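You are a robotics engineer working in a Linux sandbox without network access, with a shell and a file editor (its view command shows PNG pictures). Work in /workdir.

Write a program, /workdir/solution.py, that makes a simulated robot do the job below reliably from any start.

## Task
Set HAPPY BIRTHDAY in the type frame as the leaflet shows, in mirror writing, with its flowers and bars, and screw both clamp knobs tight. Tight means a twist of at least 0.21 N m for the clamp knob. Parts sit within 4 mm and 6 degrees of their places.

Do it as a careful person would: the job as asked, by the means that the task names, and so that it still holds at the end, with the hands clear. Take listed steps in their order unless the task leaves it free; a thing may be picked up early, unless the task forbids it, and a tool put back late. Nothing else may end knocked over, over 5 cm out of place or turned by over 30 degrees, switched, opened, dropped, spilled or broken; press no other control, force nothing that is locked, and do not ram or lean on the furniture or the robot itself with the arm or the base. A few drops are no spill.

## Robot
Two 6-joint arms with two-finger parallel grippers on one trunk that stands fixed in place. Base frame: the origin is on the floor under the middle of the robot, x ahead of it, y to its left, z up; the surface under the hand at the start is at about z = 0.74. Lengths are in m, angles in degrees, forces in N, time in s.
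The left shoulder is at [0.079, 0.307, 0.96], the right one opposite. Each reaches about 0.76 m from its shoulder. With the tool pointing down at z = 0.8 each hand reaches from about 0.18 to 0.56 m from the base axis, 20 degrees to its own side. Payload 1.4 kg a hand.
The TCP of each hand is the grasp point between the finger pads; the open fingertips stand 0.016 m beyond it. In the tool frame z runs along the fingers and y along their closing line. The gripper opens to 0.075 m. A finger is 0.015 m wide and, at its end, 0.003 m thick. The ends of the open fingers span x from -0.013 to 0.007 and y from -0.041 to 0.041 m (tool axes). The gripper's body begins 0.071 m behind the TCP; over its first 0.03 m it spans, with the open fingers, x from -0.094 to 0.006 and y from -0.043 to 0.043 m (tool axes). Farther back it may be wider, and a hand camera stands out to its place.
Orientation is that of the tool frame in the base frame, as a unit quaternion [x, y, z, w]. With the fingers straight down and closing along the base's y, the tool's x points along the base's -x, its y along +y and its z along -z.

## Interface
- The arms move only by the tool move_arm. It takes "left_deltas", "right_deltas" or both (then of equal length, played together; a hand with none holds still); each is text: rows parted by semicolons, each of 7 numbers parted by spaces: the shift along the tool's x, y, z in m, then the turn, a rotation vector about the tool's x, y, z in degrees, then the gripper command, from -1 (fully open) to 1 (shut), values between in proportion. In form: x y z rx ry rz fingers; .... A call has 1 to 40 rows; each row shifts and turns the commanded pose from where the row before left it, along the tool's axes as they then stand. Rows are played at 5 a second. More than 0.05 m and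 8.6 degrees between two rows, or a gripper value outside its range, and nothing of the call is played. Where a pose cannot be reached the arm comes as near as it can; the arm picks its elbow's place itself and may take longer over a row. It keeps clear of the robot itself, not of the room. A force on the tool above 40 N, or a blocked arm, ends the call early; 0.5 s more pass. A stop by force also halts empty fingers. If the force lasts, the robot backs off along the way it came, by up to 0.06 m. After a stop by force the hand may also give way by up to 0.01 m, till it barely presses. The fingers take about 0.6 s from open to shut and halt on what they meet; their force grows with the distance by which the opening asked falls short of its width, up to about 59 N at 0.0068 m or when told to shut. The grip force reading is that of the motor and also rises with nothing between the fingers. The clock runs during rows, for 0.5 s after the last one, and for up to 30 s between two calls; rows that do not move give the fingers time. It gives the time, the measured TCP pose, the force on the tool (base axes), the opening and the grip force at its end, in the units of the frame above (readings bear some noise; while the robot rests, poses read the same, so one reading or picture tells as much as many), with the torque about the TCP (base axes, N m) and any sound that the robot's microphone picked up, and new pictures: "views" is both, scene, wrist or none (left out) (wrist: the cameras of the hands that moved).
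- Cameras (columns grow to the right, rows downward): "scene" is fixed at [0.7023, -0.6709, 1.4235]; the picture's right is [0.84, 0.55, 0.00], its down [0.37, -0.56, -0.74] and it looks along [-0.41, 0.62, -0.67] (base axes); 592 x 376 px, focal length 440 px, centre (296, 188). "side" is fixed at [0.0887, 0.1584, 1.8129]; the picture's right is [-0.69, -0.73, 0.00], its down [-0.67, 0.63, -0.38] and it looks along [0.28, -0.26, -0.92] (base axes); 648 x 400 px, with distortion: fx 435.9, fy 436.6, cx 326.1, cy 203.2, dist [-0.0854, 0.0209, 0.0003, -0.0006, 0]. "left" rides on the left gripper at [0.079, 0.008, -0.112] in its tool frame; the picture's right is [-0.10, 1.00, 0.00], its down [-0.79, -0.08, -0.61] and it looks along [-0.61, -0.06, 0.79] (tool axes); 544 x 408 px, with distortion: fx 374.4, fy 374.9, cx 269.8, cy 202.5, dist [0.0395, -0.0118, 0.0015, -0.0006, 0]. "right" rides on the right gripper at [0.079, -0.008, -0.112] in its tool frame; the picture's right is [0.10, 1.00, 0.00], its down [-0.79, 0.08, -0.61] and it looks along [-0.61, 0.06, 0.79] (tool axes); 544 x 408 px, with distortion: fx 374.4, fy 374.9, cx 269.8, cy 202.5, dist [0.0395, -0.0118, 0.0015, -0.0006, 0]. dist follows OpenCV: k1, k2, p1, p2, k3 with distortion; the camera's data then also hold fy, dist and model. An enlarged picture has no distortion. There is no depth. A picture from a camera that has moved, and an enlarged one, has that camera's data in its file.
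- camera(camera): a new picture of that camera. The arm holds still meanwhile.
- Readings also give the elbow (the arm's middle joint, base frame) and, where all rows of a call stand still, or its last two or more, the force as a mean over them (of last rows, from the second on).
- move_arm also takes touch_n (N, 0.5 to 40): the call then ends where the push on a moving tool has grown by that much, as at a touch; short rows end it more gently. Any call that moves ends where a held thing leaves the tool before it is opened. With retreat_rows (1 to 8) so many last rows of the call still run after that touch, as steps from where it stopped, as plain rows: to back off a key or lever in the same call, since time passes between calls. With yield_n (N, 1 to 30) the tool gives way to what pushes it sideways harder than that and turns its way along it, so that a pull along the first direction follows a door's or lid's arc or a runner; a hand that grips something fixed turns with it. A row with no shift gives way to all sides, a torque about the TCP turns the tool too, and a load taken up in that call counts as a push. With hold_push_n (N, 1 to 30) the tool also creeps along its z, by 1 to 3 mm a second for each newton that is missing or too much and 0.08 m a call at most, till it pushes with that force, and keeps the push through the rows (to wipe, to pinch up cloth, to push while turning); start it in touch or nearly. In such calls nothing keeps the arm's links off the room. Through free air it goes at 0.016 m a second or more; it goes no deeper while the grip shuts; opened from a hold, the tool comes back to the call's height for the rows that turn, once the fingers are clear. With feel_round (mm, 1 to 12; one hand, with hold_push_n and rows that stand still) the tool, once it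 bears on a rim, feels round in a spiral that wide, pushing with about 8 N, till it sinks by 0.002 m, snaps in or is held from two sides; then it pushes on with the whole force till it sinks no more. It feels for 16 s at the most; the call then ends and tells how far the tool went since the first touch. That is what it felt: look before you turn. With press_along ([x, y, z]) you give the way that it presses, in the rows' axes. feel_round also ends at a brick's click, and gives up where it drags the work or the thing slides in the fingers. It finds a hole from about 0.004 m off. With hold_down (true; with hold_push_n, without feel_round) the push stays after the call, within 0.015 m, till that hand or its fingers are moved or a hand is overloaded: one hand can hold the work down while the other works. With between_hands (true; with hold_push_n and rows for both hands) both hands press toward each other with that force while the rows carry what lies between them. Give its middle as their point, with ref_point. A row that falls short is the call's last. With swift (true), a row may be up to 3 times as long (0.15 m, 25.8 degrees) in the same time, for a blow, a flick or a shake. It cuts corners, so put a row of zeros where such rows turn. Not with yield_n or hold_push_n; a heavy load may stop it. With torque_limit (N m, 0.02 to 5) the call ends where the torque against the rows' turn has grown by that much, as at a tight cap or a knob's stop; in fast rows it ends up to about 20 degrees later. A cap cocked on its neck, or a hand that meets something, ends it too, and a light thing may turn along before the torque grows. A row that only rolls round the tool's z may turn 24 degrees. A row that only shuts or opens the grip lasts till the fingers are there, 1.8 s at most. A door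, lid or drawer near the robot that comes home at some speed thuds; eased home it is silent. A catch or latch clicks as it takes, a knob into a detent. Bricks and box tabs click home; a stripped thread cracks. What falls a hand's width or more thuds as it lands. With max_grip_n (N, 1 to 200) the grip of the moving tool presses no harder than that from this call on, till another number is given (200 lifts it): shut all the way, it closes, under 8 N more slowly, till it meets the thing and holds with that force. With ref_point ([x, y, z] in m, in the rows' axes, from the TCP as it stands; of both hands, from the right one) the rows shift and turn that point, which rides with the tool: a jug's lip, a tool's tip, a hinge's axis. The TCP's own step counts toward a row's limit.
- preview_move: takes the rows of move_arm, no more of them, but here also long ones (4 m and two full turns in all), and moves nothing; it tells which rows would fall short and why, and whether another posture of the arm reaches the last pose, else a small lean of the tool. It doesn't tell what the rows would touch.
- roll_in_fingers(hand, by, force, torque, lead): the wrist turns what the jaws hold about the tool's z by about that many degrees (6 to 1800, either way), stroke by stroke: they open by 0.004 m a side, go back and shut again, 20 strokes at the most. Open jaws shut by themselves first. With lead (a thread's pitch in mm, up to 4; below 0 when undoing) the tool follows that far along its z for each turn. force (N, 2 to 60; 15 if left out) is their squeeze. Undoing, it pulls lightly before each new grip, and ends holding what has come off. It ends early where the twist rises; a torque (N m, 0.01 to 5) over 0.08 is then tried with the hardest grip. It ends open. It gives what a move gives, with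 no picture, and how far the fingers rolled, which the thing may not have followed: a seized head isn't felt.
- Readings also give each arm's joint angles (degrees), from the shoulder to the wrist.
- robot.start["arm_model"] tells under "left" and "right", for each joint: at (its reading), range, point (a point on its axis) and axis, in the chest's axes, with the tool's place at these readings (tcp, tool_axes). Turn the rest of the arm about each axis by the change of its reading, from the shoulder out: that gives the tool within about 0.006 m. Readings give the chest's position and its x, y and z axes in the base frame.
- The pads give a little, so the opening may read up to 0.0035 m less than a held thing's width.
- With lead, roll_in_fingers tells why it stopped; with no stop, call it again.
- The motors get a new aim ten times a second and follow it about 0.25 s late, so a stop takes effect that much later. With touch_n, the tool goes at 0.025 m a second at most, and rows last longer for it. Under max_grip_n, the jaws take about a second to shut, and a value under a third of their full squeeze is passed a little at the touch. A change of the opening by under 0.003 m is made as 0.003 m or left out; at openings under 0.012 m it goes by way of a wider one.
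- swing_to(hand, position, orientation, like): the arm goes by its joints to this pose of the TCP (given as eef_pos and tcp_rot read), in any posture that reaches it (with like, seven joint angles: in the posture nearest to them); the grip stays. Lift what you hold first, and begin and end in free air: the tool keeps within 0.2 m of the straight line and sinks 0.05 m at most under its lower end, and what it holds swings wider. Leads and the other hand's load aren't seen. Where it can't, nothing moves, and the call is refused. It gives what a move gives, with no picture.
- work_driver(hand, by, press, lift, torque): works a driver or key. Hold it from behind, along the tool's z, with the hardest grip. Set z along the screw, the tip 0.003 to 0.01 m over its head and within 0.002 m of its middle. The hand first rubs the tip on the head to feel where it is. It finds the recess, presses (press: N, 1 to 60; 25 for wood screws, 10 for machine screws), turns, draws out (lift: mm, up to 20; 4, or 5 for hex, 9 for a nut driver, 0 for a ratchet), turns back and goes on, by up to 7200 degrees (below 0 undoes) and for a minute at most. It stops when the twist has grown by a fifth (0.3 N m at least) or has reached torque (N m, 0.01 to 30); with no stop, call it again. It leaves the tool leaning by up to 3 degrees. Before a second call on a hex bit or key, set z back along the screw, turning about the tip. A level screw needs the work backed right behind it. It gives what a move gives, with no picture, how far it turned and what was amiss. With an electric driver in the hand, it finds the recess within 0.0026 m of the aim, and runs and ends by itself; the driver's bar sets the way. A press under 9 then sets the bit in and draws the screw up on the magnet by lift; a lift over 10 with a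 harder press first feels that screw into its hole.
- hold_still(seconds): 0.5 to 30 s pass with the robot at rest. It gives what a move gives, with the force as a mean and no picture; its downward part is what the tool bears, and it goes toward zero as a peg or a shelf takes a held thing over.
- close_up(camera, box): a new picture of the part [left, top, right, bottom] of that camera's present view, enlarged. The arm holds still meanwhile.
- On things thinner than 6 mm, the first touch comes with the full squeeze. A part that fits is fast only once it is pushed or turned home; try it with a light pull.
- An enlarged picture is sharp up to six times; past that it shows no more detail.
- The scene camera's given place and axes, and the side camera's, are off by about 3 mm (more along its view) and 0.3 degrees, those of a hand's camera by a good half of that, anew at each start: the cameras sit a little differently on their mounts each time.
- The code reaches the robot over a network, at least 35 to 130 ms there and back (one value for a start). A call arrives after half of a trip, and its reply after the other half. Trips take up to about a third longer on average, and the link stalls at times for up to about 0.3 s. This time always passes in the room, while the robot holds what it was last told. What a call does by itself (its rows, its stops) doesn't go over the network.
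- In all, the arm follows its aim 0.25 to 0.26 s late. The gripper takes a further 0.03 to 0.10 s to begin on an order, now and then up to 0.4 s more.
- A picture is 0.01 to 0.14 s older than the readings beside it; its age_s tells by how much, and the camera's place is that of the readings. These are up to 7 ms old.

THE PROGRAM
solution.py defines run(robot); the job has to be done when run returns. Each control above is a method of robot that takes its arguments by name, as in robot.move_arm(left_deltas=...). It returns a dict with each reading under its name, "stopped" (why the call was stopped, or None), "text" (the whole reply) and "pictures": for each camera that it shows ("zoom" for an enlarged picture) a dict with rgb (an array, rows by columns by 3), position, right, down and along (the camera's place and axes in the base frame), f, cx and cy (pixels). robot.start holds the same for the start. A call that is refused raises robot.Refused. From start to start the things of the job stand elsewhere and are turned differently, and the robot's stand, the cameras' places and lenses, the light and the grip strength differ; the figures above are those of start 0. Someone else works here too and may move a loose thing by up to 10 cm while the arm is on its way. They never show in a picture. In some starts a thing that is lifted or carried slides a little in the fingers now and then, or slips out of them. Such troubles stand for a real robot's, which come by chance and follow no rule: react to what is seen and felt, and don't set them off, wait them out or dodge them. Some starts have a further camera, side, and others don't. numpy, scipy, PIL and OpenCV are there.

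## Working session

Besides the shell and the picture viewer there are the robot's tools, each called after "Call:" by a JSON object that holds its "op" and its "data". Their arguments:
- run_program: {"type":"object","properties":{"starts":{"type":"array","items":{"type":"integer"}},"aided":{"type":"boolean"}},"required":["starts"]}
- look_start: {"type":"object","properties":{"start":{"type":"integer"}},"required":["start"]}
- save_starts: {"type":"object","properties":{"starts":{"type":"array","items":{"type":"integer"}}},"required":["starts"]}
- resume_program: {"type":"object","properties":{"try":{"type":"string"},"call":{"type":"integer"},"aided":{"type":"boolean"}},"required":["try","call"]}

Start 0 reads:
clock: 0.0
left_eef_pos: [0.2937, 0.4123, 0.9615]
left_tcp_rot: [-0.004, 1.0, 0.003, -0.006]
left_contact_force: [0.2, 0.9, 0.9]
left_ft_torque: [-0.02, 0.02, 0.0]
left_grip_width: 0.075
left_grip_force: 0.0
left_joint angles: [-21.8, 6.7, 0.0, 101.9, 72.0, 90.6, -21.3]
left_elbow: [0.107, 0.319, 1.222]
right_eef_pos: [0.3379, -0.202, 0.9644]
right_tcp_rot: [-0.005, 1.0, 0.004, -0.001]
right_contact_force: [-0.4, -0.1, -0.7]
right_ft_torque: [0.01, 0.0, 0.03]
right_grip_width: 0.075
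right_grip_force: 0.0
right_joint angles: [16.8, 14.1, 0.0, 92.3, 73.5, 89.5, 16.2]
right_elbow: [0.1411, -0.2761, 1.216]
chest position: [0.0, 0.0, 0.9599]
chest axes: [[1.0, -0.0004, 0.0], [0.0004, 1.0, 0.0], [0.0, 0.0, 1.0]]
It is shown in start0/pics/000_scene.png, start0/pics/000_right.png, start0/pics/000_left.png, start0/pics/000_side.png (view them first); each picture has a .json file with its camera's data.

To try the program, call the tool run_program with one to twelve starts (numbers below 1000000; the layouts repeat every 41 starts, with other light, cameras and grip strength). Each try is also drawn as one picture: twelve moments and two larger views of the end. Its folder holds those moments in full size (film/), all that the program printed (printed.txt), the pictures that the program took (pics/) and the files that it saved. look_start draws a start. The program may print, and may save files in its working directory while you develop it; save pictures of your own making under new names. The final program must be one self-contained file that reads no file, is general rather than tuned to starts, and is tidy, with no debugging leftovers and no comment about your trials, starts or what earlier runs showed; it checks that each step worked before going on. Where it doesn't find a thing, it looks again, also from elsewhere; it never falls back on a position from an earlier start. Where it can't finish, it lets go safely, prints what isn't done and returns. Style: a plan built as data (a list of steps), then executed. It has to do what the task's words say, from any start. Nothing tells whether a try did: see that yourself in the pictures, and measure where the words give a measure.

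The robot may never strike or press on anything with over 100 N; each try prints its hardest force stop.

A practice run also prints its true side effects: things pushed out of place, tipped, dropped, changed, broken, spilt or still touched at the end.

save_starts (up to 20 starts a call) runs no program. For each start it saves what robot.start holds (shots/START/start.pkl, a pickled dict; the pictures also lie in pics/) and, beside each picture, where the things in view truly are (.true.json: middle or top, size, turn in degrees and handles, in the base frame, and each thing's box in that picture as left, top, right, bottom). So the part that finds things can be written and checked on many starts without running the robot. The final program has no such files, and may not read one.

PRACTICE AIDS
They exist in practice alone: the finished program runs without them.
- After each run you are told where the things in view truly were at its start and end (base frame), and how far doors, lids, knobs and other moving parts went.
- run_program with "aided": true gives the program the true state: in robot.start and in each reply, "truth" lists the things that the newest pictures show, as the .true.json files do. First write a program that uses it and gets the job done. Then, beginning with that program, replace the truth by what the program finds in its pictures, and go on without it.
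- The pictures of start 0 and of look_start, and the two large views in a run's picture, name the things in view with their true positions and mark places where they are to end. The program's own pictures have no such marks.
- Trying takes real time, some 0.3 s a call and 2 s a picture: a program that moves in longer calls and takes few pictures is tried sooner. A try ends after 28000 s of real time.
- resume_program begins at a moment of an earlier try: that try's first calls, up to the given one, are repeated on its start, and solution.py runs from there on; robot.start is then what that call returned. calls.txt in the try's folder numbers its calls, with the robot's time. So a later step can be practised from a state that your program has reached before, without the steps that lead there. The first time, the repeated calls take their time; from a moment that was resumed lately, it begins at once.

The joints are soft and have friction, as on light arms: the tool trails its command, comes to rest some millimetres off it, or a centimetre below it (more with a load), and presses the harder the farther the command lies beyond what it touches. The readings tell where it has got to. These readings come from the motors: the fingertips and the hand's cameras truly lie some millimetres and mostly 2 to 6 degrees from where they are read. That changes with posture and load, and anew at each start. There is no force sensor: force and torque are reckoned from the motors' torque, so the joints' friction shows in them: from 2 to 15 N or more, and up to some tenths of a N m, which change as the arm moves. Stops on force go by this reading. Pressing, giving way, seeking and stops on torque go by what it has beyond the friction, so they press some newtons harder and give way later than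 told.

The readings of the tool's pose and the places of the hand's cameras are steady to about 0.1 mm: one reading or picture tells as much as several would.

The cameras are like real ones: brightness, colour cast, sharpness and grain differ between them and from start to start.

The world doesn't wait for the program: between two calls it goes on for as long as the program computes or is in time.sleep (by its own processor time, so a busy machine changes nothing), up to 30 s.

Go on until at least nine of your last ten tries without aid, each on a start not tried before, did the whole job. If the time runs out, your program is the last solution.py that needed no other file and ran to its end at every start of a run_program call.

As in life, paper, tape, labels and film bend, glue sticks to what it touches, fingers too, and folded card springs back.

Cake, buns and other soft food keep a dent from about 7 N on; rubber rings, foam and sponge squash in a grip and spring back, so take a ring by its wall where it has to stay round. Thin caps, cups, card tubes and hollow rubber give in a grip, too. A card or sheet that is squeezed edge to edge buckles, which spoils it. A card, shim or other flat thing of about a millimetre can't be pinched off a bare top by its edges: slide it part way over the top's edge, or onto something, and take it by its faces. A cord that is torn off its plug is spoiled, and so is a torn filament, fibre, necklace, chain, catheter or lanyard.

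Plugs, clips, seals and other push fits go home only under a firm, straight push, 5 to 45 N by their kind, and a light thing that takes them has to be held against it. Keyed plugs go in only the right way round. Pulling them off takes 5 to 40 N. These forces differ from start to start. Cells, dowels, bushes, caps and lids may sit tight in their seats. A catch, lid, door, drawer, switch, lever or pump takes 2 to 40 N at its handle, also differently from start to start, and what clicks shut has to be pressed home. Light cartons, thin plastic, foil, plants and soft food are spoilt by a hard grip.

```bash
cd /workdir; ls -laR . | head -60; nproc; free -g; python3 -V; python3 -c "import numpy, scipy, cv2, PIL; print(numpy.__version__, scipy.__version__, cv2.__version__, PIL.__version__)"; for f in start0/pics/*.json; do echo $f; cat $f; echo; done
```

```text
.:
total 16
drwxr-xr-x  4 agent agent 4096 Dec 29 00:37 .
drwxr-xr-x 22 root  root  4096 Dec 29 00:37 ..
drwxr-xr-x  2 agent agent 4096 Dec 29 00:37 pics
drwxr-xr-x  3 agent agent 4096 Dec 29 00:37 start0

./pics:
total 8
drwxr-xr-x 2 agent agent 4096 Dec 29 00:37 .
drwxr-xr-x 4 agent agent 4096 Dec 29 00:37 ..

./start0:
total 12
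drwxr-xr-x 3 agent agent 4096 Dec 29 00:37 .
drwxr-xr-x 4 agent agent 4096 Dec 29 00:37 ..
drwxr-xr-x 2 agent agent 4096 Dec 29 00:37 pics

./start0/pics:
total 1212
drwxr-xr-x 2 agent agent   4096 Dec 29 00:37 .
drwxr-xr-x 3 agent agent   4096 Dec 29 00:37 ..
-rw-r--r-- 1 agent agent    276 Jan  1  1970 000_left.json
-rw-r--r-- 1 agent agent 231725 Jan  1  1970 000_left.png
-rw-r--r-- 1 agent agent    278 Jan  1  1970 000_right.json
-rw-r--r-- 1 agent agent 263466 Jan  1  1970 000_right.png
-rw-r--r-- 1 agent agent    197 Jan  1  1970 000_scene.json
-rw-r--r-- 1 agent agent 352017 Jan  1  1970 000_scene.png
-rw-r--r-- 1 agent agent    278 Jan  1  1970 000_side.json
-rw-r--r-- 1 agent agent 364256 Jan  1  1970 000_side.png
2
               total        used        free      shared  buff/cache   available
Mem:               3           0           3           0           0           3
Swap:              0           0           0
Python 3.13.15
2.3.5 1.16.1 4.12.0 12.3.0
start0/pics/000_left.json
{"position": [0.2162, 0.4192, 1.0749], "right": [0.0874, 0.9962, 0.0046], "down": [0.7947, -0.0725, 0.6027], "along": [0.6006, -0.049, -0.798], "f": 374.4, "cx": 269.8, "cy": 202.5, "fy": 374.9, "dist": [0.0395, -0.0118, 0.0015, -0.0006, 0], "model": "radial", "age_s": 0.051}
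start0/pics/000_right.json
{"position": [0.2593, -0.2118, 1.0768], "right": [-0.1083, 0.9941, 0.0096], "down": [0.7859, 0.0797, 0.6132], "along": [0.6088, 0.0739, -0.7898], "f": 374.4, "cx": 269.8, "cy": 202.5, "fy": 374.9, "dist": [0.0395, -0.0118, 0.0015, -0.0006, 0], "model": "radial", "age_s": 0.049}
start0/pics/000_scene.json
{"position": [0.7023, -0.6709, 1.4235], "right": [0.8367, 0.5476, 0.0], "down": [0.366, -0.5592, -0.7439], "along": [-0.4074, 0.6224, -0.6683], "f": 439.6, "cx": 296.0, "cy": 188.0, "age_s": 0.036}
start0/pics/000_side.json
{"position": [0.0887, 0.1584, 1.8129], "right": [-0.6862, -0.7274, 0.0], "down": [-0.6715, 0.6334, -0.3844], "along": [0.2797, -0.2638, -0.9232], "f": 435.9, "cx": 326.1, "cy": 203.2, "fy": 436.6, "dist": [-0.0854, 0.0209, 0.0003, -0.0006, 0], "model": "radial", "age_s": 0.041}
```

View /workdir/start0/pics/000_scene.png

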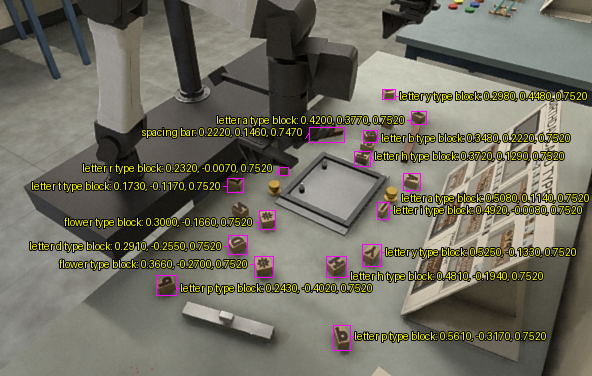

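View /workdir/start0/pics/000_right.png

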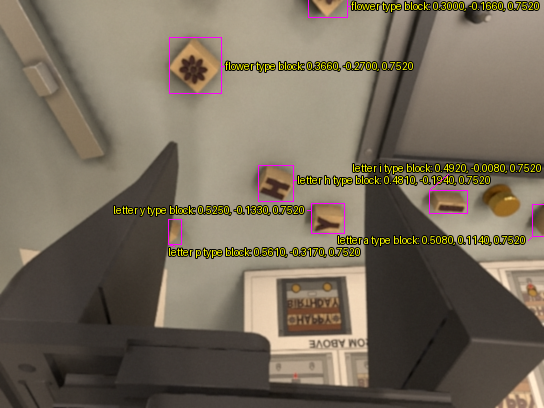

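View /workdir/start0/pics/000_left.png

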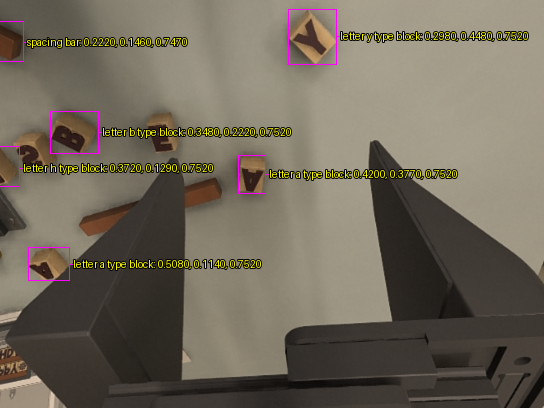

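View /workdir/start0/pics/000_side.png

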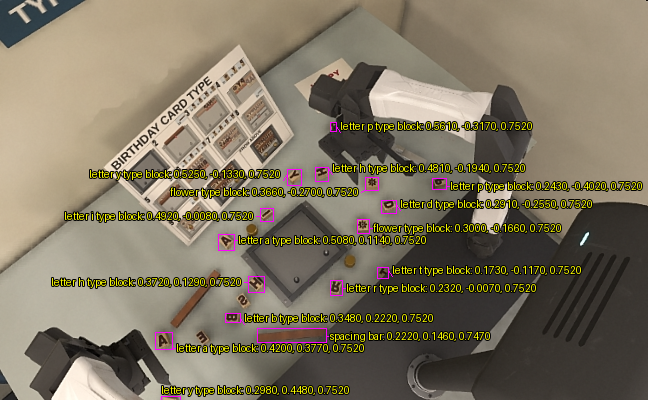

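Call:
{"op": "save_starts", "data": {"starts": [0,1,2,3,4,5,6,7,8,9,10,11,12,13,14,15,16,17,18,19]}}

```text
shots/0: start.pkl, pics/000_scene.true.json, pics/000_right.true.json, pics/000_left.true.json, pics/000_side.true.json
shots/1: start.pkl, pics/000_scene.true.json, pics/000_right.true.json, pics/000_left.true.json, pics/000_side.true.json
shots/2: start.pkl, pics/000_scene.true.json, pics/000_right.true.json, pics/000_left.true.json, pics/000_side.true.json
shots/3: start.pkl, pics/000_scene.true.json, pics/000_right.true.json, pics/000_left.true.json, pics/000_side.true.json
shots/4: start.pkl, pics/000_scene.true.json, pics/000_right.true.json, pics/000_left.true.json, pics/000_side.true.json
shots/5: start.pkl, pics/000_scene.true.json, pics/000_right.true.json, pics/000_left.true.json, pics/000_side.true.json
shots/6: start.pkl, pics/000_scene.true.json, pics/000_right.true.json, pics/000_left.true.json, pics/000_side.true.json
shots/7: start.pkl, pics/000_scene.true.json, pics/000_right.true.json, pics/000_left.true.json, pics/000_side.true.json
shots/8: start.pkl, pics/000_scene.true.json, pics/000_right.true.json, pics/000_left.true.json, pics/000_side.true.json
shots/9: start.pkl, pics/000_scene.true.json, pics/000_right.true.json, pics/000_left.true.json, pics/000_side.true.json
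shots/10: start.pkl, pics/000_scene.true.json, pics/000_right.true.json, pics/000_left.true.json, pics/000_side.true.json
shots/11: start.pkl, pics/000_scene.true.json, pics/000_right.true.json, pics/000_left.true.json, pics/000_side.true.json
shots/12: start.pkl, pics/000_scene.true.json, pics/000_right.true.json, pics/000_left.true.json, pics/000_side.true.json
shots/13: start.pkl, pics/000_scene.true.json, pics/000_right.true.json, pics/000_left.true.json, pics/000_side.true.json
shots/14: start.pkl, pics/000_scene.true.json, pics/000_right.true.json, pics/000_left.true.json, pics/000_side.true.json
shots/15: start.pkl, pics/000_scene.true.json, pics/000_right.true.json, pics/000_left.true.json, pics/000_side.true.json
shots/16: start.pkl, pics/000_scene.true.json, pics/000_right.true.json, pics/000_left.true.json, pics/000_side.true.json
shots/17: start.pkl, pics/000_scene.true.json, pics/000_right.true.json, pics/000_left.true.json, pics/000_side.true.json
shots/18: start.pkl, pics/000_scene.true.json, pics/000_right.true.json, pics/000_left.true.json, pics/000_side.true.json
shots/19: start.pkl, pics/000_scene.true.json, pics/000_right.true.json, pics/000_left.true.json, pics/000_side.true.json
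```

Call:
{"op": "look_start", "data": {"start": 1}}

```text
clock: 0.0
left_eef_pos: [0.3409, 0.198, 0.9641]
left_tcp_rot: [0.003, 1.0, -0.004, -0.001]
left_contact_force: [0.2, -0.1, 0.6]
left_ft_torque: [-0.05, 0.0, -0.01]
left_grip_width: 0.075
left_grip_force: 0.0
left_joint angles: [17.2, 15.0, 0.0, 91.2, 73.7, 89.5, 16.9]
left_elbow: [0.1441, 0.274, 1.2149]
right_eef_pos: [0.3025, -0.1358, 0.9908]
right_tcp_rot: [-0.004, 1.0, 0.003, -0.004]
right_contact_force: [-0.8, 0.1, -0.9]
right_ft_torque: [0.0, 0.04, -0.01]
right_grip_width: 0.075
right_grip_force: 0.0
right_joint angles: [29.6, 13.1, 0.0, 87.6, 79.6, 89.4, 29.1]
right_elbow: [0.1291, -0.2608, 1.217]
chest position: [0.0, 0.0, 0.9599]
chest axes: [[1.0, -0.0004, 0.0], [0.0004, 1.0, 0.0], [0.0, 0.0, 1.0]]
pictures: runs/002_start1/pics/000_scene.png, runs/002_start1/pics/000_right.png, runs/002_start1/pics/000_left.png, runs/002_start1/pics/000_side.png
```

```bash
cd /workdir; ls -R shots/0 runs; cat shots/0/pics/000_side.true.json; echo; cat shots/0/pics/000_scene.true.json | head -c 3000; echo; python3 -c "
import pickle
s=pickle.load(open('shots/0/start.pkl','rb'))
for k,v in s.items():
    if k=='pictures':
        for c,p in v.items(): print(c,{kk:(vv if kk!='rgb' else vv.shape) for kk,vv in p.items()})
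    else: print(k, repr(v))
"
```

```text
runs:
002_start1

runs/002_start1:
pics

runs/002_start1/pics:
000_left.json
000_left.png
000_right.json
000_right.png
000_scene.json
000_scene.png
000_side.json
000_side.png

shots/0:
pics
start.pkl

shots/0/pics:
000_left.json
000_left.png
000_left.true.json
000_right.json
000_right.png
000_right.true.json
000_scene.json
000_scene.png
000_scene.true.json
000_side.json
000_side.png
000_side.true.json
{"time_s": 0.0, "things": [{"name": "flower type block", "centre": [0.366, -0.27, 0.752], "size": [0.027, 0.03, 0.023], "yaw": 138.0, "tilt": 0, "foot_top_z": [0.74, 0.763], "box": [365, 177, 378, 190]}, {"name": "letter h type block", "centre": [0.481, -0.194, 0.752], "size": [0.022, 0.03, 0.023], "yaw": 160.0, "tilt": 0, "foot_top_z": [0.74, 0.763], "box": [315, 167, 328, 181]}, {"name": "letter a type block", "centre": [0.508, 0.114, 0.752], "size": [0.024, 0.03, 0.023], "yaw": -83.0, "tilt": 0, "foot_top_z": [0.74, 0.763], "box": [218, 234, 234, 250]}, {"name": "letter p type block", "centre": [0.243, -0.402, 0.752], "size": [0.019, 0.03, 0.023], "yaw": -32.0, "tilt": 0, "foot_top_z": [0.74, 0.763], "box": [432, 178, 446, 189]}, {"name": "letter p type block", "centre": [0.561, -0.317, 0.752], "size": [0.019, 0.03, 0.023], "yaw": -135.0, "tilt": 0, "foot_top_z": [0.74, 0.763], "box": [330, 122, 336, 131]}, {"name": "letter y type block", "centre": [0.298, 0.448, 0.752], "size": [0.023, 0.03, 0.023], "yaw": 130.0, "tilt": 0, "foot_top_z": [0.74, 0.763], "box": [161, 396, 180, 410]}, {"name": "flower type block", "centre": [0.3, -0.166, 0.752], "size": [0.027, 0.03, 0.023], "yaw": 49.0, "tilt": 0, "foot_top_z": [0.74, 0.763], "box": [357, 219, 369, 233]}, {"name": "letter b type block", "centre": [0.348, 0.222, 0.752], "size": [0.02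, 0.03, 0.023], "yaw": -44.0, "tilt": 0, "foot_top_z": [0.74, 0.763], "box": [225, 313, 240, 322]}, {"name": "letter i type block", "centre": [0.492, -0.008, 0.752], "size": [0.012, 0.03, 0.023], "yaw": -1.0, "tilt": 0, "foot_top_z": [0.74, 0.763], "box": [260, 208, 273, 221]}, {"name": "letter r type block", "centre": [0.232, -0.007, 0.752], "size": [0.022, 0.03, 0.023], "yaw": 32.0, "tilt": 0, "foot_top_z": [0.74, 0.763], "box": [330, 280, 342, 295]}, {"name": "letter t type block", "centre": [0.173, -0.117, 0.752], "size": [0.018, 0.03, 0.023], "yaw": -76.0, "tilt": 0, "foot_top_z": [0.74, 0.763], "box": [377, 267, 388, 278]}, {"name": "letter h type block", "centre": [0.372, 0.129, 0.752], "size": [0.022, 0.03, 0.023], "yaw": 95.0, "tilt": 0, "foot_top_z": [0.74, 0.763], "box": [248, 276, 264, 292]}, {"name": "letter d type block", "centre": [0.291, -0.255, 0.752], "size": [0.021, 0.03, 0.023], "yaw": -22.0, "tilt": 0, "foot_top_z": [0.74, 0.763], "box": [381, 200, 396, 213]}, {"name": "letter a type block", "centre": [0.42, 0.377, 0.752], "size": [0.024, 0.03, 0.023], "yaw": -107.0, "tilt": 0, "foot_top_z": [0.74, 0.763], "box": [155, 332, 172, 349]}, {"name": "letter y type block", "centre": [0.525, -0.133, 0.752], "size": [0.023, 0.03, 0.023], "yaw": 178.0, "tilt": 0, "foot_top_z": [0.74, 0.763], "box": [287, 169, 301, 185]}, {"name": "spacing bar", "centre": [0.222, 0.146, 0.747], "size": [0.162, 0.018, 0.015], "yaw": -128.0, "tilt": 0, "foot_top_z": [0.74, 0.755], "box": [257, 328, 326, 342]}]}
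{"time_s": 0.0, "things": [{"name": "flower type block", "centre": [0.366, -0.27, 0.752], "size": [0.027, 0.03, 0.023], "yaw": 138.0, "tilt": 0, "foot_top_z": [0.74, 0.763], "box": [254, 256, 273, 277]}, {"name": "letter h type block", "centre": [0.481, -0.194, 0.752], "size": [0.022, 0.03, 0.023], "yaw": 160.0, "tilt": 0, "foot_top_z": [0.74, 0.763], "box": [326, 256, 346, 277]}, {"name": "letter a type block", "centre": [0.508, 0.114, 0.752], "size": [0.024, 0.03, 0.023], "yaw": -83.0, "tilt": 0, "foot_top_z": [0.74, 0.763], "box": [403, 173, 420, 190]}, {"name": "letter p type block", "centre": [0.243, -0.402, 0.752], "size": [0.019, 0.03, 0.023], "yaw": -32.0, "tilt": 0, "foot_top_z": [0.74, 0.763], "box": [156, 275, 176, 295]}, {"name": "letter p type block", "centre": [0.561, -0.317, 0.752], "size": [0.019, 0.03, 0.023], "yaw": -135.0, "tilt": 0, "foot_top_z": [0.74, 0.763], "box": [333, 325, 350, 350]}, {"name": "letter y type block", "centre": [0.298, 0.448, 0.752], "size": [0.023, 0.03, 0.023], "yaw": 130.0, "tilt": 0, "foot_top_z": [0.74, 0.763], "box": [382, 89, 395, 99]}, {"name": "flower type block", "centre": [0.3, -0.166, 0.752], "size": [0.027, 0.03, 0.023], "yaw": 49.0, "tilt": 0, "foot_top_z": [0.74, 0.763], "box": [259, 210, 275, 229]}, {"name": "letter b type block", "centre": [0.348, 0.222, 0.752], "size": [0.02, 0.03, 0.023], "yaw": -44.0, "tilt": 0, "foot_top_z": [0.74, 0.763], "box": [363, 130, 377, 142]}, {"name": "letter i type block", "centre": [0.492, -0.008, 0.752], "size": [0.012, 0.03, 0.023], "yaw": -1.0, "tilt": 0, "foot_top_z": [0.74, 0.763], "box": [377, 202, 389, 219]}, {"name": "letter r type block", "centre": [0.232, -0.007, 0.752], "size": [0.022, 0.03, 0.023], "yaw": 32.0, "tilt": 0, "foot_top_z": [0.74, 0.763], "box": [279, 167, 288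, 175]}, {"name": "letter t type block", "centre": [0.173, -0.117, 0.752], "size": [0.018, 0.03, 0.023], "yaw": -76.0, "tilt": 0, "foot_top_z": [0.74, 0.763], "box": [227, 178, 243, 192]}, {"name": "letter h type block", "centre": [0.372, 0.129, 0.752], "size": [0.022, 0.03, 0.023], "yaw": 95.0, "tilt": 0, "foot_top_z": [0.74, 0.763], "box": [354, 151, 370, 166]}, {"name": "letter d type block", "centre": [0.291, -0.255, 0.752], "size": [0.021, 0.03, 0.023], "yaw": -22.0, "tilt": 0, "foot_top_z": [0.74, 0.763], "box": [228, 235, 247, 254]}, {"name": "letter a type block", "centre": [0.42, 0.377, 0.752], "size": [0.024, 0.03, 0.023], "yaw": -107.0, "tilt": 0, "foot_top_z": [0.74, 0.763], "box": [411, 111, 426, 124]}, {"name": "letter y type block", "centre": [0.525, -0.133, 0.752], "size": [0.023, 0.03, 0.023], "yaw": 178.0, "tilt": 0, "foot_top_z": [0.74, 0.763], "box": [362, 244, 381, 266]}, {"name": "spacing bar", "centre": [0.222, 0.146, 0.747], "size": [0.162, 0.018, 0.015], "yaw": -128.0, "tilt": 0, "foot_top_z": [0.74, 0.755], "box": [309, 127, 344, 142]}]}
stopped None
text 'clock: 0.0\nleft_eef_pos: [0.2937, 0.4123, 0.9615]\nleft_tcp_rot: [-0.004, 1.0, 0.003, -0.006]\nleft_contact_force: [0.2, 0.9, 0.9]\nleft_ft_torque: [-0.02, 0.02, 0.0]\nleft_grip_width: 0.075\nleft_grip_force: 0.0\nleft_joint angles: [-21.8, 6.7, 0.0, 101.9, 72.0, 90.6, -21.3]\nleft_elbow: [0.107, 0.319, 1.222]\nright_eef_pos: [0.3379, -0.202, 0.9644]\nright_tcp_rot: [-0.005, 1.0, 0.004, -0.001]\nright_contact_force: [-0.4, -0.1, -0.7]\nright_ft_torque: [0.01, 0.0, 0.03]\nright_grip_width: 0.075\nright_grip_force: 0.0\nright_joint angles: [16.8, 14.1, 0.0, 92.3, 73.5, 89.5, 16.2]\nright_elbow: [0.1411, -0.2761, 1.216]\nchest position: [0.0, 0.0, 0.9599]\nchest axes: [[1.0, -0.0004, 0.0], [0.0004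, 1.0, 0.0], [0.0, 0.0, 1.0]]'
clock 0.0
left_eef_pos [0.2937, 0.4123, 0.9615]
left_tcp_rot [-0.004, 1.0, 0.003, -0.006]
left_contact_force [0.2, 0.9, 0.9]
left_ft_torque [-0.02, 0.02, 0.0]
left_grip_width 0.075
left_grip_force 0.0
left_joint angles [-21.8, 6.7, 0.0, 101.9, 72.0, 90.6, -21.3]
left_elbow [0.107, 0.319, 1.222]
right_eef_pos [0.3379, -0.202, 0.9644]
right_tcp_rot [-0.005, 1.0, 0.004, -0.001]
right_contact_force [-0.4, -0.1, -0.7]
right_ft_torque [0.01, 0.0, 0.03]
right_grip_width 0.075
right_grip_force 0.0
right_joint angles [16.8, 14.1, 0.0, 92.3, 73.5, 89.5, 16.2]
right_elbow [0.1411, -0.2761, 1.216]
chest position [0.0, 0.0, 0.9599]
chest axes [[1.0, -0.0004, 0.0], [0.0004, 1.0, 0.0], [0.0, 0.0, 1.0]]
scene {'position': array([ 0.7023, -0.6709,  1.4235]), 'right': array([0.8367, 0.5476, 0.    ]), 'down': array([ 0.366 , -0.5592, -0.7439]), 'along': array([-0.4074,  0.6224, -0.6683]), 'f': 439.6, 'cx': 296.0, 'cy': 188.0, 'age_s': 0.036, 'rgb': (376, 592, 3)}
right {'position': array([ 0.2593, -0.2118,  1.0768]), 'right': array([-0.1083,  0.9941,  0.0096]), 'down': array([0.7859, 0.0797, 0.6132]), 'along': array([ 0.6088,  0.0739, -0.7898]), 'f': 374.4, 'cx': 269.8, 'cy': 202.5, 'fy': 374.9, 'dist': array([ 0.0395, -0.0118,  0.0015, -0.0006,  0.    ]), 'model': 'radial', 'age_s': 0.049, 'rgb': (408, 544, 3)}
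left {'position': array([0.2162, 0.4192, 1.0749]), 'right': array([0.0874, 0.9962, 0.0046]), 'down': array([ 0.7947, -0.0725,  0.6027]), 'along': array([ 0.6006, -0.049 , -0.798 ]), 'f': 374.4, 'cx': 269.8, 'cy': 202.5, 'fy': 374.9, 'dist': array([ 0.0395, -0.0118,  0.0015, -0.0006,  0.    ]), 'model': 'radial', 'age_s': 0.051, 'rgb': (408, 544, 3)}
side {'position': array([0.0887, 0.1584, 1.8129]), 'right': array([-0.6862, -0.7274,  0.    ]), 'down': array([-0.6715,  0.6334, -0.3844]), 'along': array([ 0.2797, -0.2638, -0.9232]), 'f': 435.9, 'cx': 326.1, 'cy': 203.2, 'fy': 436.6, 'dist': array([-0.0854,  0.0209,  0.0003, -0.0006,  0.    ]), 'model': 'radial', 'age_s': 0.041, 'rgb': (400, 648, 3)}
arm_model {'left': {'at': [-21.83, 6.68, 0.0, 101.86, 72.03, 90.55, -21.29], 'range': [[-148.0, 173.0], [-88.0, 118.0], [0.0, 0.0], [2.0, 175.0], [-88.0, 88.0], [2.0, 178.0], [-118.0, 118.0]], 'point': [[0.06, 0.3, -0.0409], [0.0786, 0.3074, 0.0], [0.0786, 0.3074, 0.0], [0.1071, 0.3188, 0.2622], [0.3404, 0.4123, 0.2412], [0.3764, 0.4267, 0.1668], [0.3393, 0.4122, 0.1319]], 'axis': [[0.0, 0.0, -1.0], [-0.3719, 0.9283, 0.0], [0.0, 0.0, 0.0], [-0.3719, 0.9283, 0.0], [-0.3719, 0.9283, 0.0], [0.9282, 0.3718, -0.0098], [0.0127, -0.0053, 0.9999]], 'slides': [False, False, False, False, False, False, False], 'tcp': [0.2936, 0.4125, 0.0015], 'tool_axes': [[-0.9999, -0.0095, 0.0126], [-0.0094, 0.9999, 0.0055], [-0.0127, 0.0053, -0.9999]]}, 'right': {'at': [16.76, 14.12, 0.0, 92.26, 73.52, 89.47, 16.17], 'range': [[-148.0, 173.0], [-88.0, 118.0], [0.0, 0.0], [2.0, 175.0], [-88.0, 88.0], [2.0, 178.0], [-118.0, 118.0]], 'point': [[0.06, -0.3, -0.0409], [0.0791, -0.2942, 0.0], [0.0791, -0.2942, 0.0], [0.1408, -0.2756, 0.256], [0.3821, -0.203, 0.2445], [0.4201, -0.1916, 0.1706], [0.3822, -0.2026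, 0.1352]], 'axis': [[0.0, 0.0, 1.0], [-0.2884, 0.9575, 0.0], [0.0, 0.0, 0.0], [-0.2884, 0.9575, 0.0], [-0.2884, 0.9575, 0.0], [-0.9575, -0.2884, -0.0018], [-0.001, 0.0094, -1.0]], 'slides': [False, False, False, False, False, False, False], 'tcp': [0.3381, -0.2019, 0.0042], 'tool_axes': [[-0.9999, -0.0103, 0.0009], [-0.0103, 0.9999, 0.0094], [-0.001, 0.0094, -1.0]]}}
```

View /workdir/runs/002_start1/pics/000_scene.png

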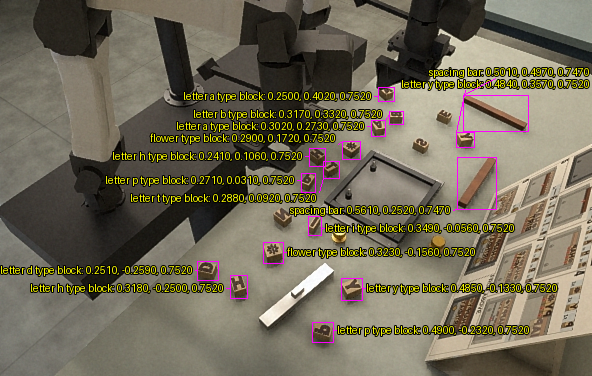

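```bash
cd /workdir; cat > solution.py <<'EOF'
def run(robot):
    print([a for a in dir(robot) if not a.startswith('_')])
    print(robot.start.get('truth'))
    for cam, box in [("side", [100, 40, 300, 250]), ("side",[100,130,210,250]), ("side",[150,90,260,200]), ("side",[200,40,300,150]), ("side",[230,190,370,320]), ("side",[290,50,360,110]),
                     ("scene",[400,100,592,370]), ("scene",[265,140,405,245]), ("scene",[170,290,290,350]), ("right",[240,265,380,390])]:
        r = robot.close_up(camera=cam, box=box)
        p = r['pictures']['zoom']
        print(cam, box, {k:(v if k!='rgb' else v.shape) for k,v in p.items()})
    print(r['text'])
    print(r.keys())
EOF
```

```text
(no output)
```

Call:
{"op": "run_program", "data": {"starts": [0], "aided": true}}

```text
start 0: the program ran to its end; ended at 1 s after 10 calls; force stops 0; side effects: none; picture: runs/003_start0/film.png
truly, at the start (base frame, m): flower type block middle [0.366, -0.27, 0.752], turned 138.0 degrees; letter h type block middle [0.481, -0.194, 0.752], turned 160.0 degrees; letter a type block middle [0.508, 0.114, 0.752], turned -83.0 degrees; letter p type block middle [0.243, -0.402, 0.752], turned -32.0 degrees; letter p type block middle [0.561, -0.317, 0.752], turned -135.0 degrees; letter y type block middle [0.298, 0.448, 0.752], turned 130.0 degrees; flower type block middle [0.3, -0.166, 0.752], turned 49.0 degrees; letter b type block middle [0.348, 0.222, 0.752], turned -44.0 degrees; letter i type block middle [0.492, -0.008, 0.752], turned -1.0 degrees; letter r type block middle [0.232, -0.007, 0.752], turned 32.0 degrees; letter t type block middle [0.173, -0.117, 0.752], turned -76.0 degrees; letter h type block middle [0.372, 0.129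, 0.752], turned 95.0 degrees; letter d type block middle [0.291, -0.255, 0.752], turned -22.0 degrees; letter a type block middle [0.42, 0.377, 0.752], turned -107.0 degrees; letter y type block middle [0.525, -0.133, 0.752], turned 178.0 degrees; spacing bar middle [0.222, 0.146, 0.747], turned -128.0 degrees
truly, at the end (base frame, m): flower type block middle [0.366, -0.27, 0.752], turned 138.0 degrees; letter h type block middle [0.481, -0.194, 0.752], turned 160.0 degrees; letter a type block middle [0.508, 0.114, 0.752], turned -83.0 degrees; letter p type block middle [0.243, -0.402, 0.752], turned -32.0 degrees; letter p type block middle [0.561, -0.317, 0.752], turned -135.0 degrees; letter y type block middle [0.298, 0.448, 0.752], turned 130.0 degrees; flower type block middle [0.3, -0.166, 0.752], turned 49.0 degrees; letter b type block middle [0.348, 0.222, 0.752], turned -44.0 degrees; letter i type block middle [0.492, -0.008, 0.752], turned -1.0 degrees; letter r type block middle [0.232, -0.007, 0.752], turned 32.0 degrees; letter t type block middle [0.173, -0.117, 0.752], turned -76.0 degrees; letter h type block middle [0.372, 0.129, 0.752], turned 95.0 degrees; letter d type block middle [0.291, -0.255, 0.752], turned -22.0 degrees; letter a type block middle [0.42, 0.377, 0.752], turned -107.0 degrees; letter y type block middle [0.525, -0.133, 0.752], turned 178.0 degrees; spacing bar middle [0.222, 0.146, 0.747], turned -128.0 degrees
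0.9232]), 'f': 1412.8, 'cx': 888.4, 'cy': 242.9, 'age_s': 0.055, 'rgb': (398, 648, 3)}
side [150, 90, 260, 200] {'position': array([0.0887, 0.1584, 1.8129]), 'right': array([-0.6862, -0.7274,  0.    ]), 'down': array([-0.6715,  0.6334, -0.3844]), 'along': array([ 0.2797, -0.2638, -0.9232]), 'f': 1547.8, 'cx': 760.0, 'cy': 409.1, 'age_s': 0.035, 'rgb': (398, 648, 3)}
side [200, 40, 300, 150] {'position': array([0.0887, 0.1584, 1.8129]), 'right': array([-0.6862, -0.7274,  0.    ]), 'down': array([-0.6715,  0.6334, -0.3844]), 'along': array([ 0.2797, -0.2638, -0.9232]), 'f': 1537.1, 'cx': 596.6, 'cy': 585.3, 'age_s': 0.025, 'rgb': (398, 648, 3)}
side [230, 190, 370, 320] {'position': array([0.0887, 0.1584, 1.8129]), 'right': array([-0.6862, -0.7274,  0.    ]), 'down': array([-0.6715,  0.6334, -0.3844]), 'along': array([ 0.2797, -0.2638, -0.9232]), 'f': 1323.7, 'cx': 403.9, 'cy': 40.1, 'age_s': 0.048, 'rgb': (398, 648, 3)}
side [290, 50, 360, 110] {'position': array([0.0887, 0.1584, 1.8129]), 'right': array([-0.6862, -0.7274,  0.    ]), 'down': array([-0.6715,  0.6334, -0.3844]), 'along': array([ 0.2797, -0.2638, -0.9232]), 'f': 2827.8, 'cx': 330.6, 'cy': 1003.7, 'age_s': 0.048, 'rgb': (398, 648, 3)}
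scene [400, 100, 592, 370] {'position': array([ 0.7023, -0.6709,  1.4235]), 'right': array([0.8367, 0.5476, 0.    ]), 'down': array([ 0.366 , -0.5592, -0.7439]), 'along': array([-0.4074,  0.6224, -0.6683]), 'f': 612.2, 'cx': 179.8, 'cy': 122.5, 'age_s': 0.033, 'rgb': (376, 592, 3)}
scene [265, 140, 405, 245] {'position': array([ 0.7023, -0.6709,  1.4235]), 'right': array([0.8367, 0.5476, 0.    ]), 'down': array([ 0.366 , -0.5592, -0.7439]), 'along': array([-0.4074,  0.6224, -0.6683]), 'f': 1574.1, 'cx': 156.3, 'cy': 171.9, 'age_s': 0.023, 'rgb': (376, 592, 3)}
scene [170, 290, 290, 350] {'position': array([ 0.7023, -0.6709,  1.4235]), 'right': array([0.8367, 0.5476, 0.    ]), 'down': array([ 0.366 , -0.5592, -0.7439]), 'along': array([-0.4074,  0.6224, -0.6683]), 'f': 2168.6, 'cx': 621.6, 'cy': -463.2, 'age_s': 0.023, 'rgb': (376, 592, 3)}
right [240, 265, 380, 390] {'position': array([ 0.2595, -0.2117,  1.0768]), 'right': array([-0.1083,  0.9941,  0.0099]), 'down': array([0.7858, 0.0795, 0.6134]), 'along': array([ 0.6089,  0.0742, -0.7897]), 'f': 1246.2, 'cx': 138.7, 'cy': -206.7, 'age_s': 0.027, 'rgb': (410, 544, 3)}
3.33 times; it has an f, cx and cy of its own
dict_keys(['stopped', 'text', '3.33 times; it has an f, cx and cy of its own', 'truth', 'pictures'])
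```

```bash
cd /workdir; ls -R runs/003_start0; head -c 1500 runs/003_start0/printed.txt; cat runs/003_start0/calls.txt
```

```text
runs/003_start0:
calls.txt
film
film.png
pics
printed.txt
solution.py

runs/003_start0/film:
00_0s.png
01_0s.png
02_0s.png
03_0s.png
04_0s.png
05_0s.png
06_1s.png
07_1s.png
08_1s.png
09_1s.png
10_1s.png
11_1s.png

runs/003_start0/pics:
000_left.json
000_left.png
000_right.json
000_right.png
000_scene.json
000_scene.png
000_side.json
000_side.png
001_zoom.json
001_zoom.png
002_zoom.json
002_zoom.png
003_zoom.json
003_zoom.png
004_zoom.json
004_zoom.png
005_zoom.json
005_zoom.png
006_zoom.json
006_zoom.png
007_zoom.json
007_zoom.png
008_zoom.json
008_zoom.png
009_zoom.json
009_zoom.png
010_zoom.json
010_zoom.png
['Refused', 'start']
[{'name': 'flower type block', 'centre': [0.366, -0.27, 0.752], 'size': [0.027, 0.03, 0.023], 'yaw': 138.0, 'tilt': 0, 'foot_top_z': [0.74, 0.763]}, {'name': 'letter h type block', 'centre': [0.481, -0.194, 0.752], 'size': [0.022, 0.03, 0.023], 'yaw': 160.0, 'tilt': 0, 'foot_top_z': [0.74, 0.763]}, {'name': 'letter a type block', 'centre': [0.508, 0.114, 0.752], 'size': [0.024, 0.03, 0.023], 'yaw': -83.0, 'tilt': 0, 'foot_top_z': [0.74, 0.763]}, {'name': 'letter p type block', 'centre': [0.243, -0.402, 0.752], 'size': [0.019, 0.03, 0.023], 'yaw': -32.0, 'tilt': 0, 'foot_top_z': [0.74, 0.763]}, {'name': 'letter p type block', 'centre': [0.561, -0.317, 0.752], 'size': [0.019, 0.03, 0.023], 'yaw': -135.0, 'tilt': 0, 'foot_top_z': [0.74, 0.763]}, {'name': 'letter y type block', 'centre': [0.298, 0.448, 0.752], 'size': [0.023, 0.03, 0.023], 'yaw': 130.0, 'tilt': 0, 'foot_top_z': [0.74, 0.763]}, {'name': 'flower type block', 'centre': [0.3, -0.166, 0.752], 'size': [0.027, 0.03, 0.023], 'yaw': 49.0, 'tilt': 0, 'foot_top_z':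 [0.74, 0.763]}, {'name': 'letter b type block', 'centre': [0.348, 0.222, 0.752], 'size': [0.02, 0.03, 0.023], 'yaw': -44.0, 'tilt': 0, 'foot_top_z': [0.74, 0.763]}, {'name': 'letter i type block', 'centre': [0.492, -0.008, 0.752], 'size': [0.012, 0.03, 0.023], 'yaw': -1.0, 'tilt': 0, 'foot_top_z': [0.74, 0.763]}, {'name': 'letter r type block', 'centre': [0.232, -0.007, 0.752], 'size': [0.022, 0.03, 0.023], 'yaw': 32.0, 'tilt': 0, 'foot_top_z1 0.1 s close_up
2 0.2 s close_up
3 0.3 s close_up
4 0.3 s close_up
5 0.4 s close_up
6 0.5 s close_up
7 0.6 s close_up
8 0.7 s close_up
9 0.8 s close_up
10 0.9 s close_up
```

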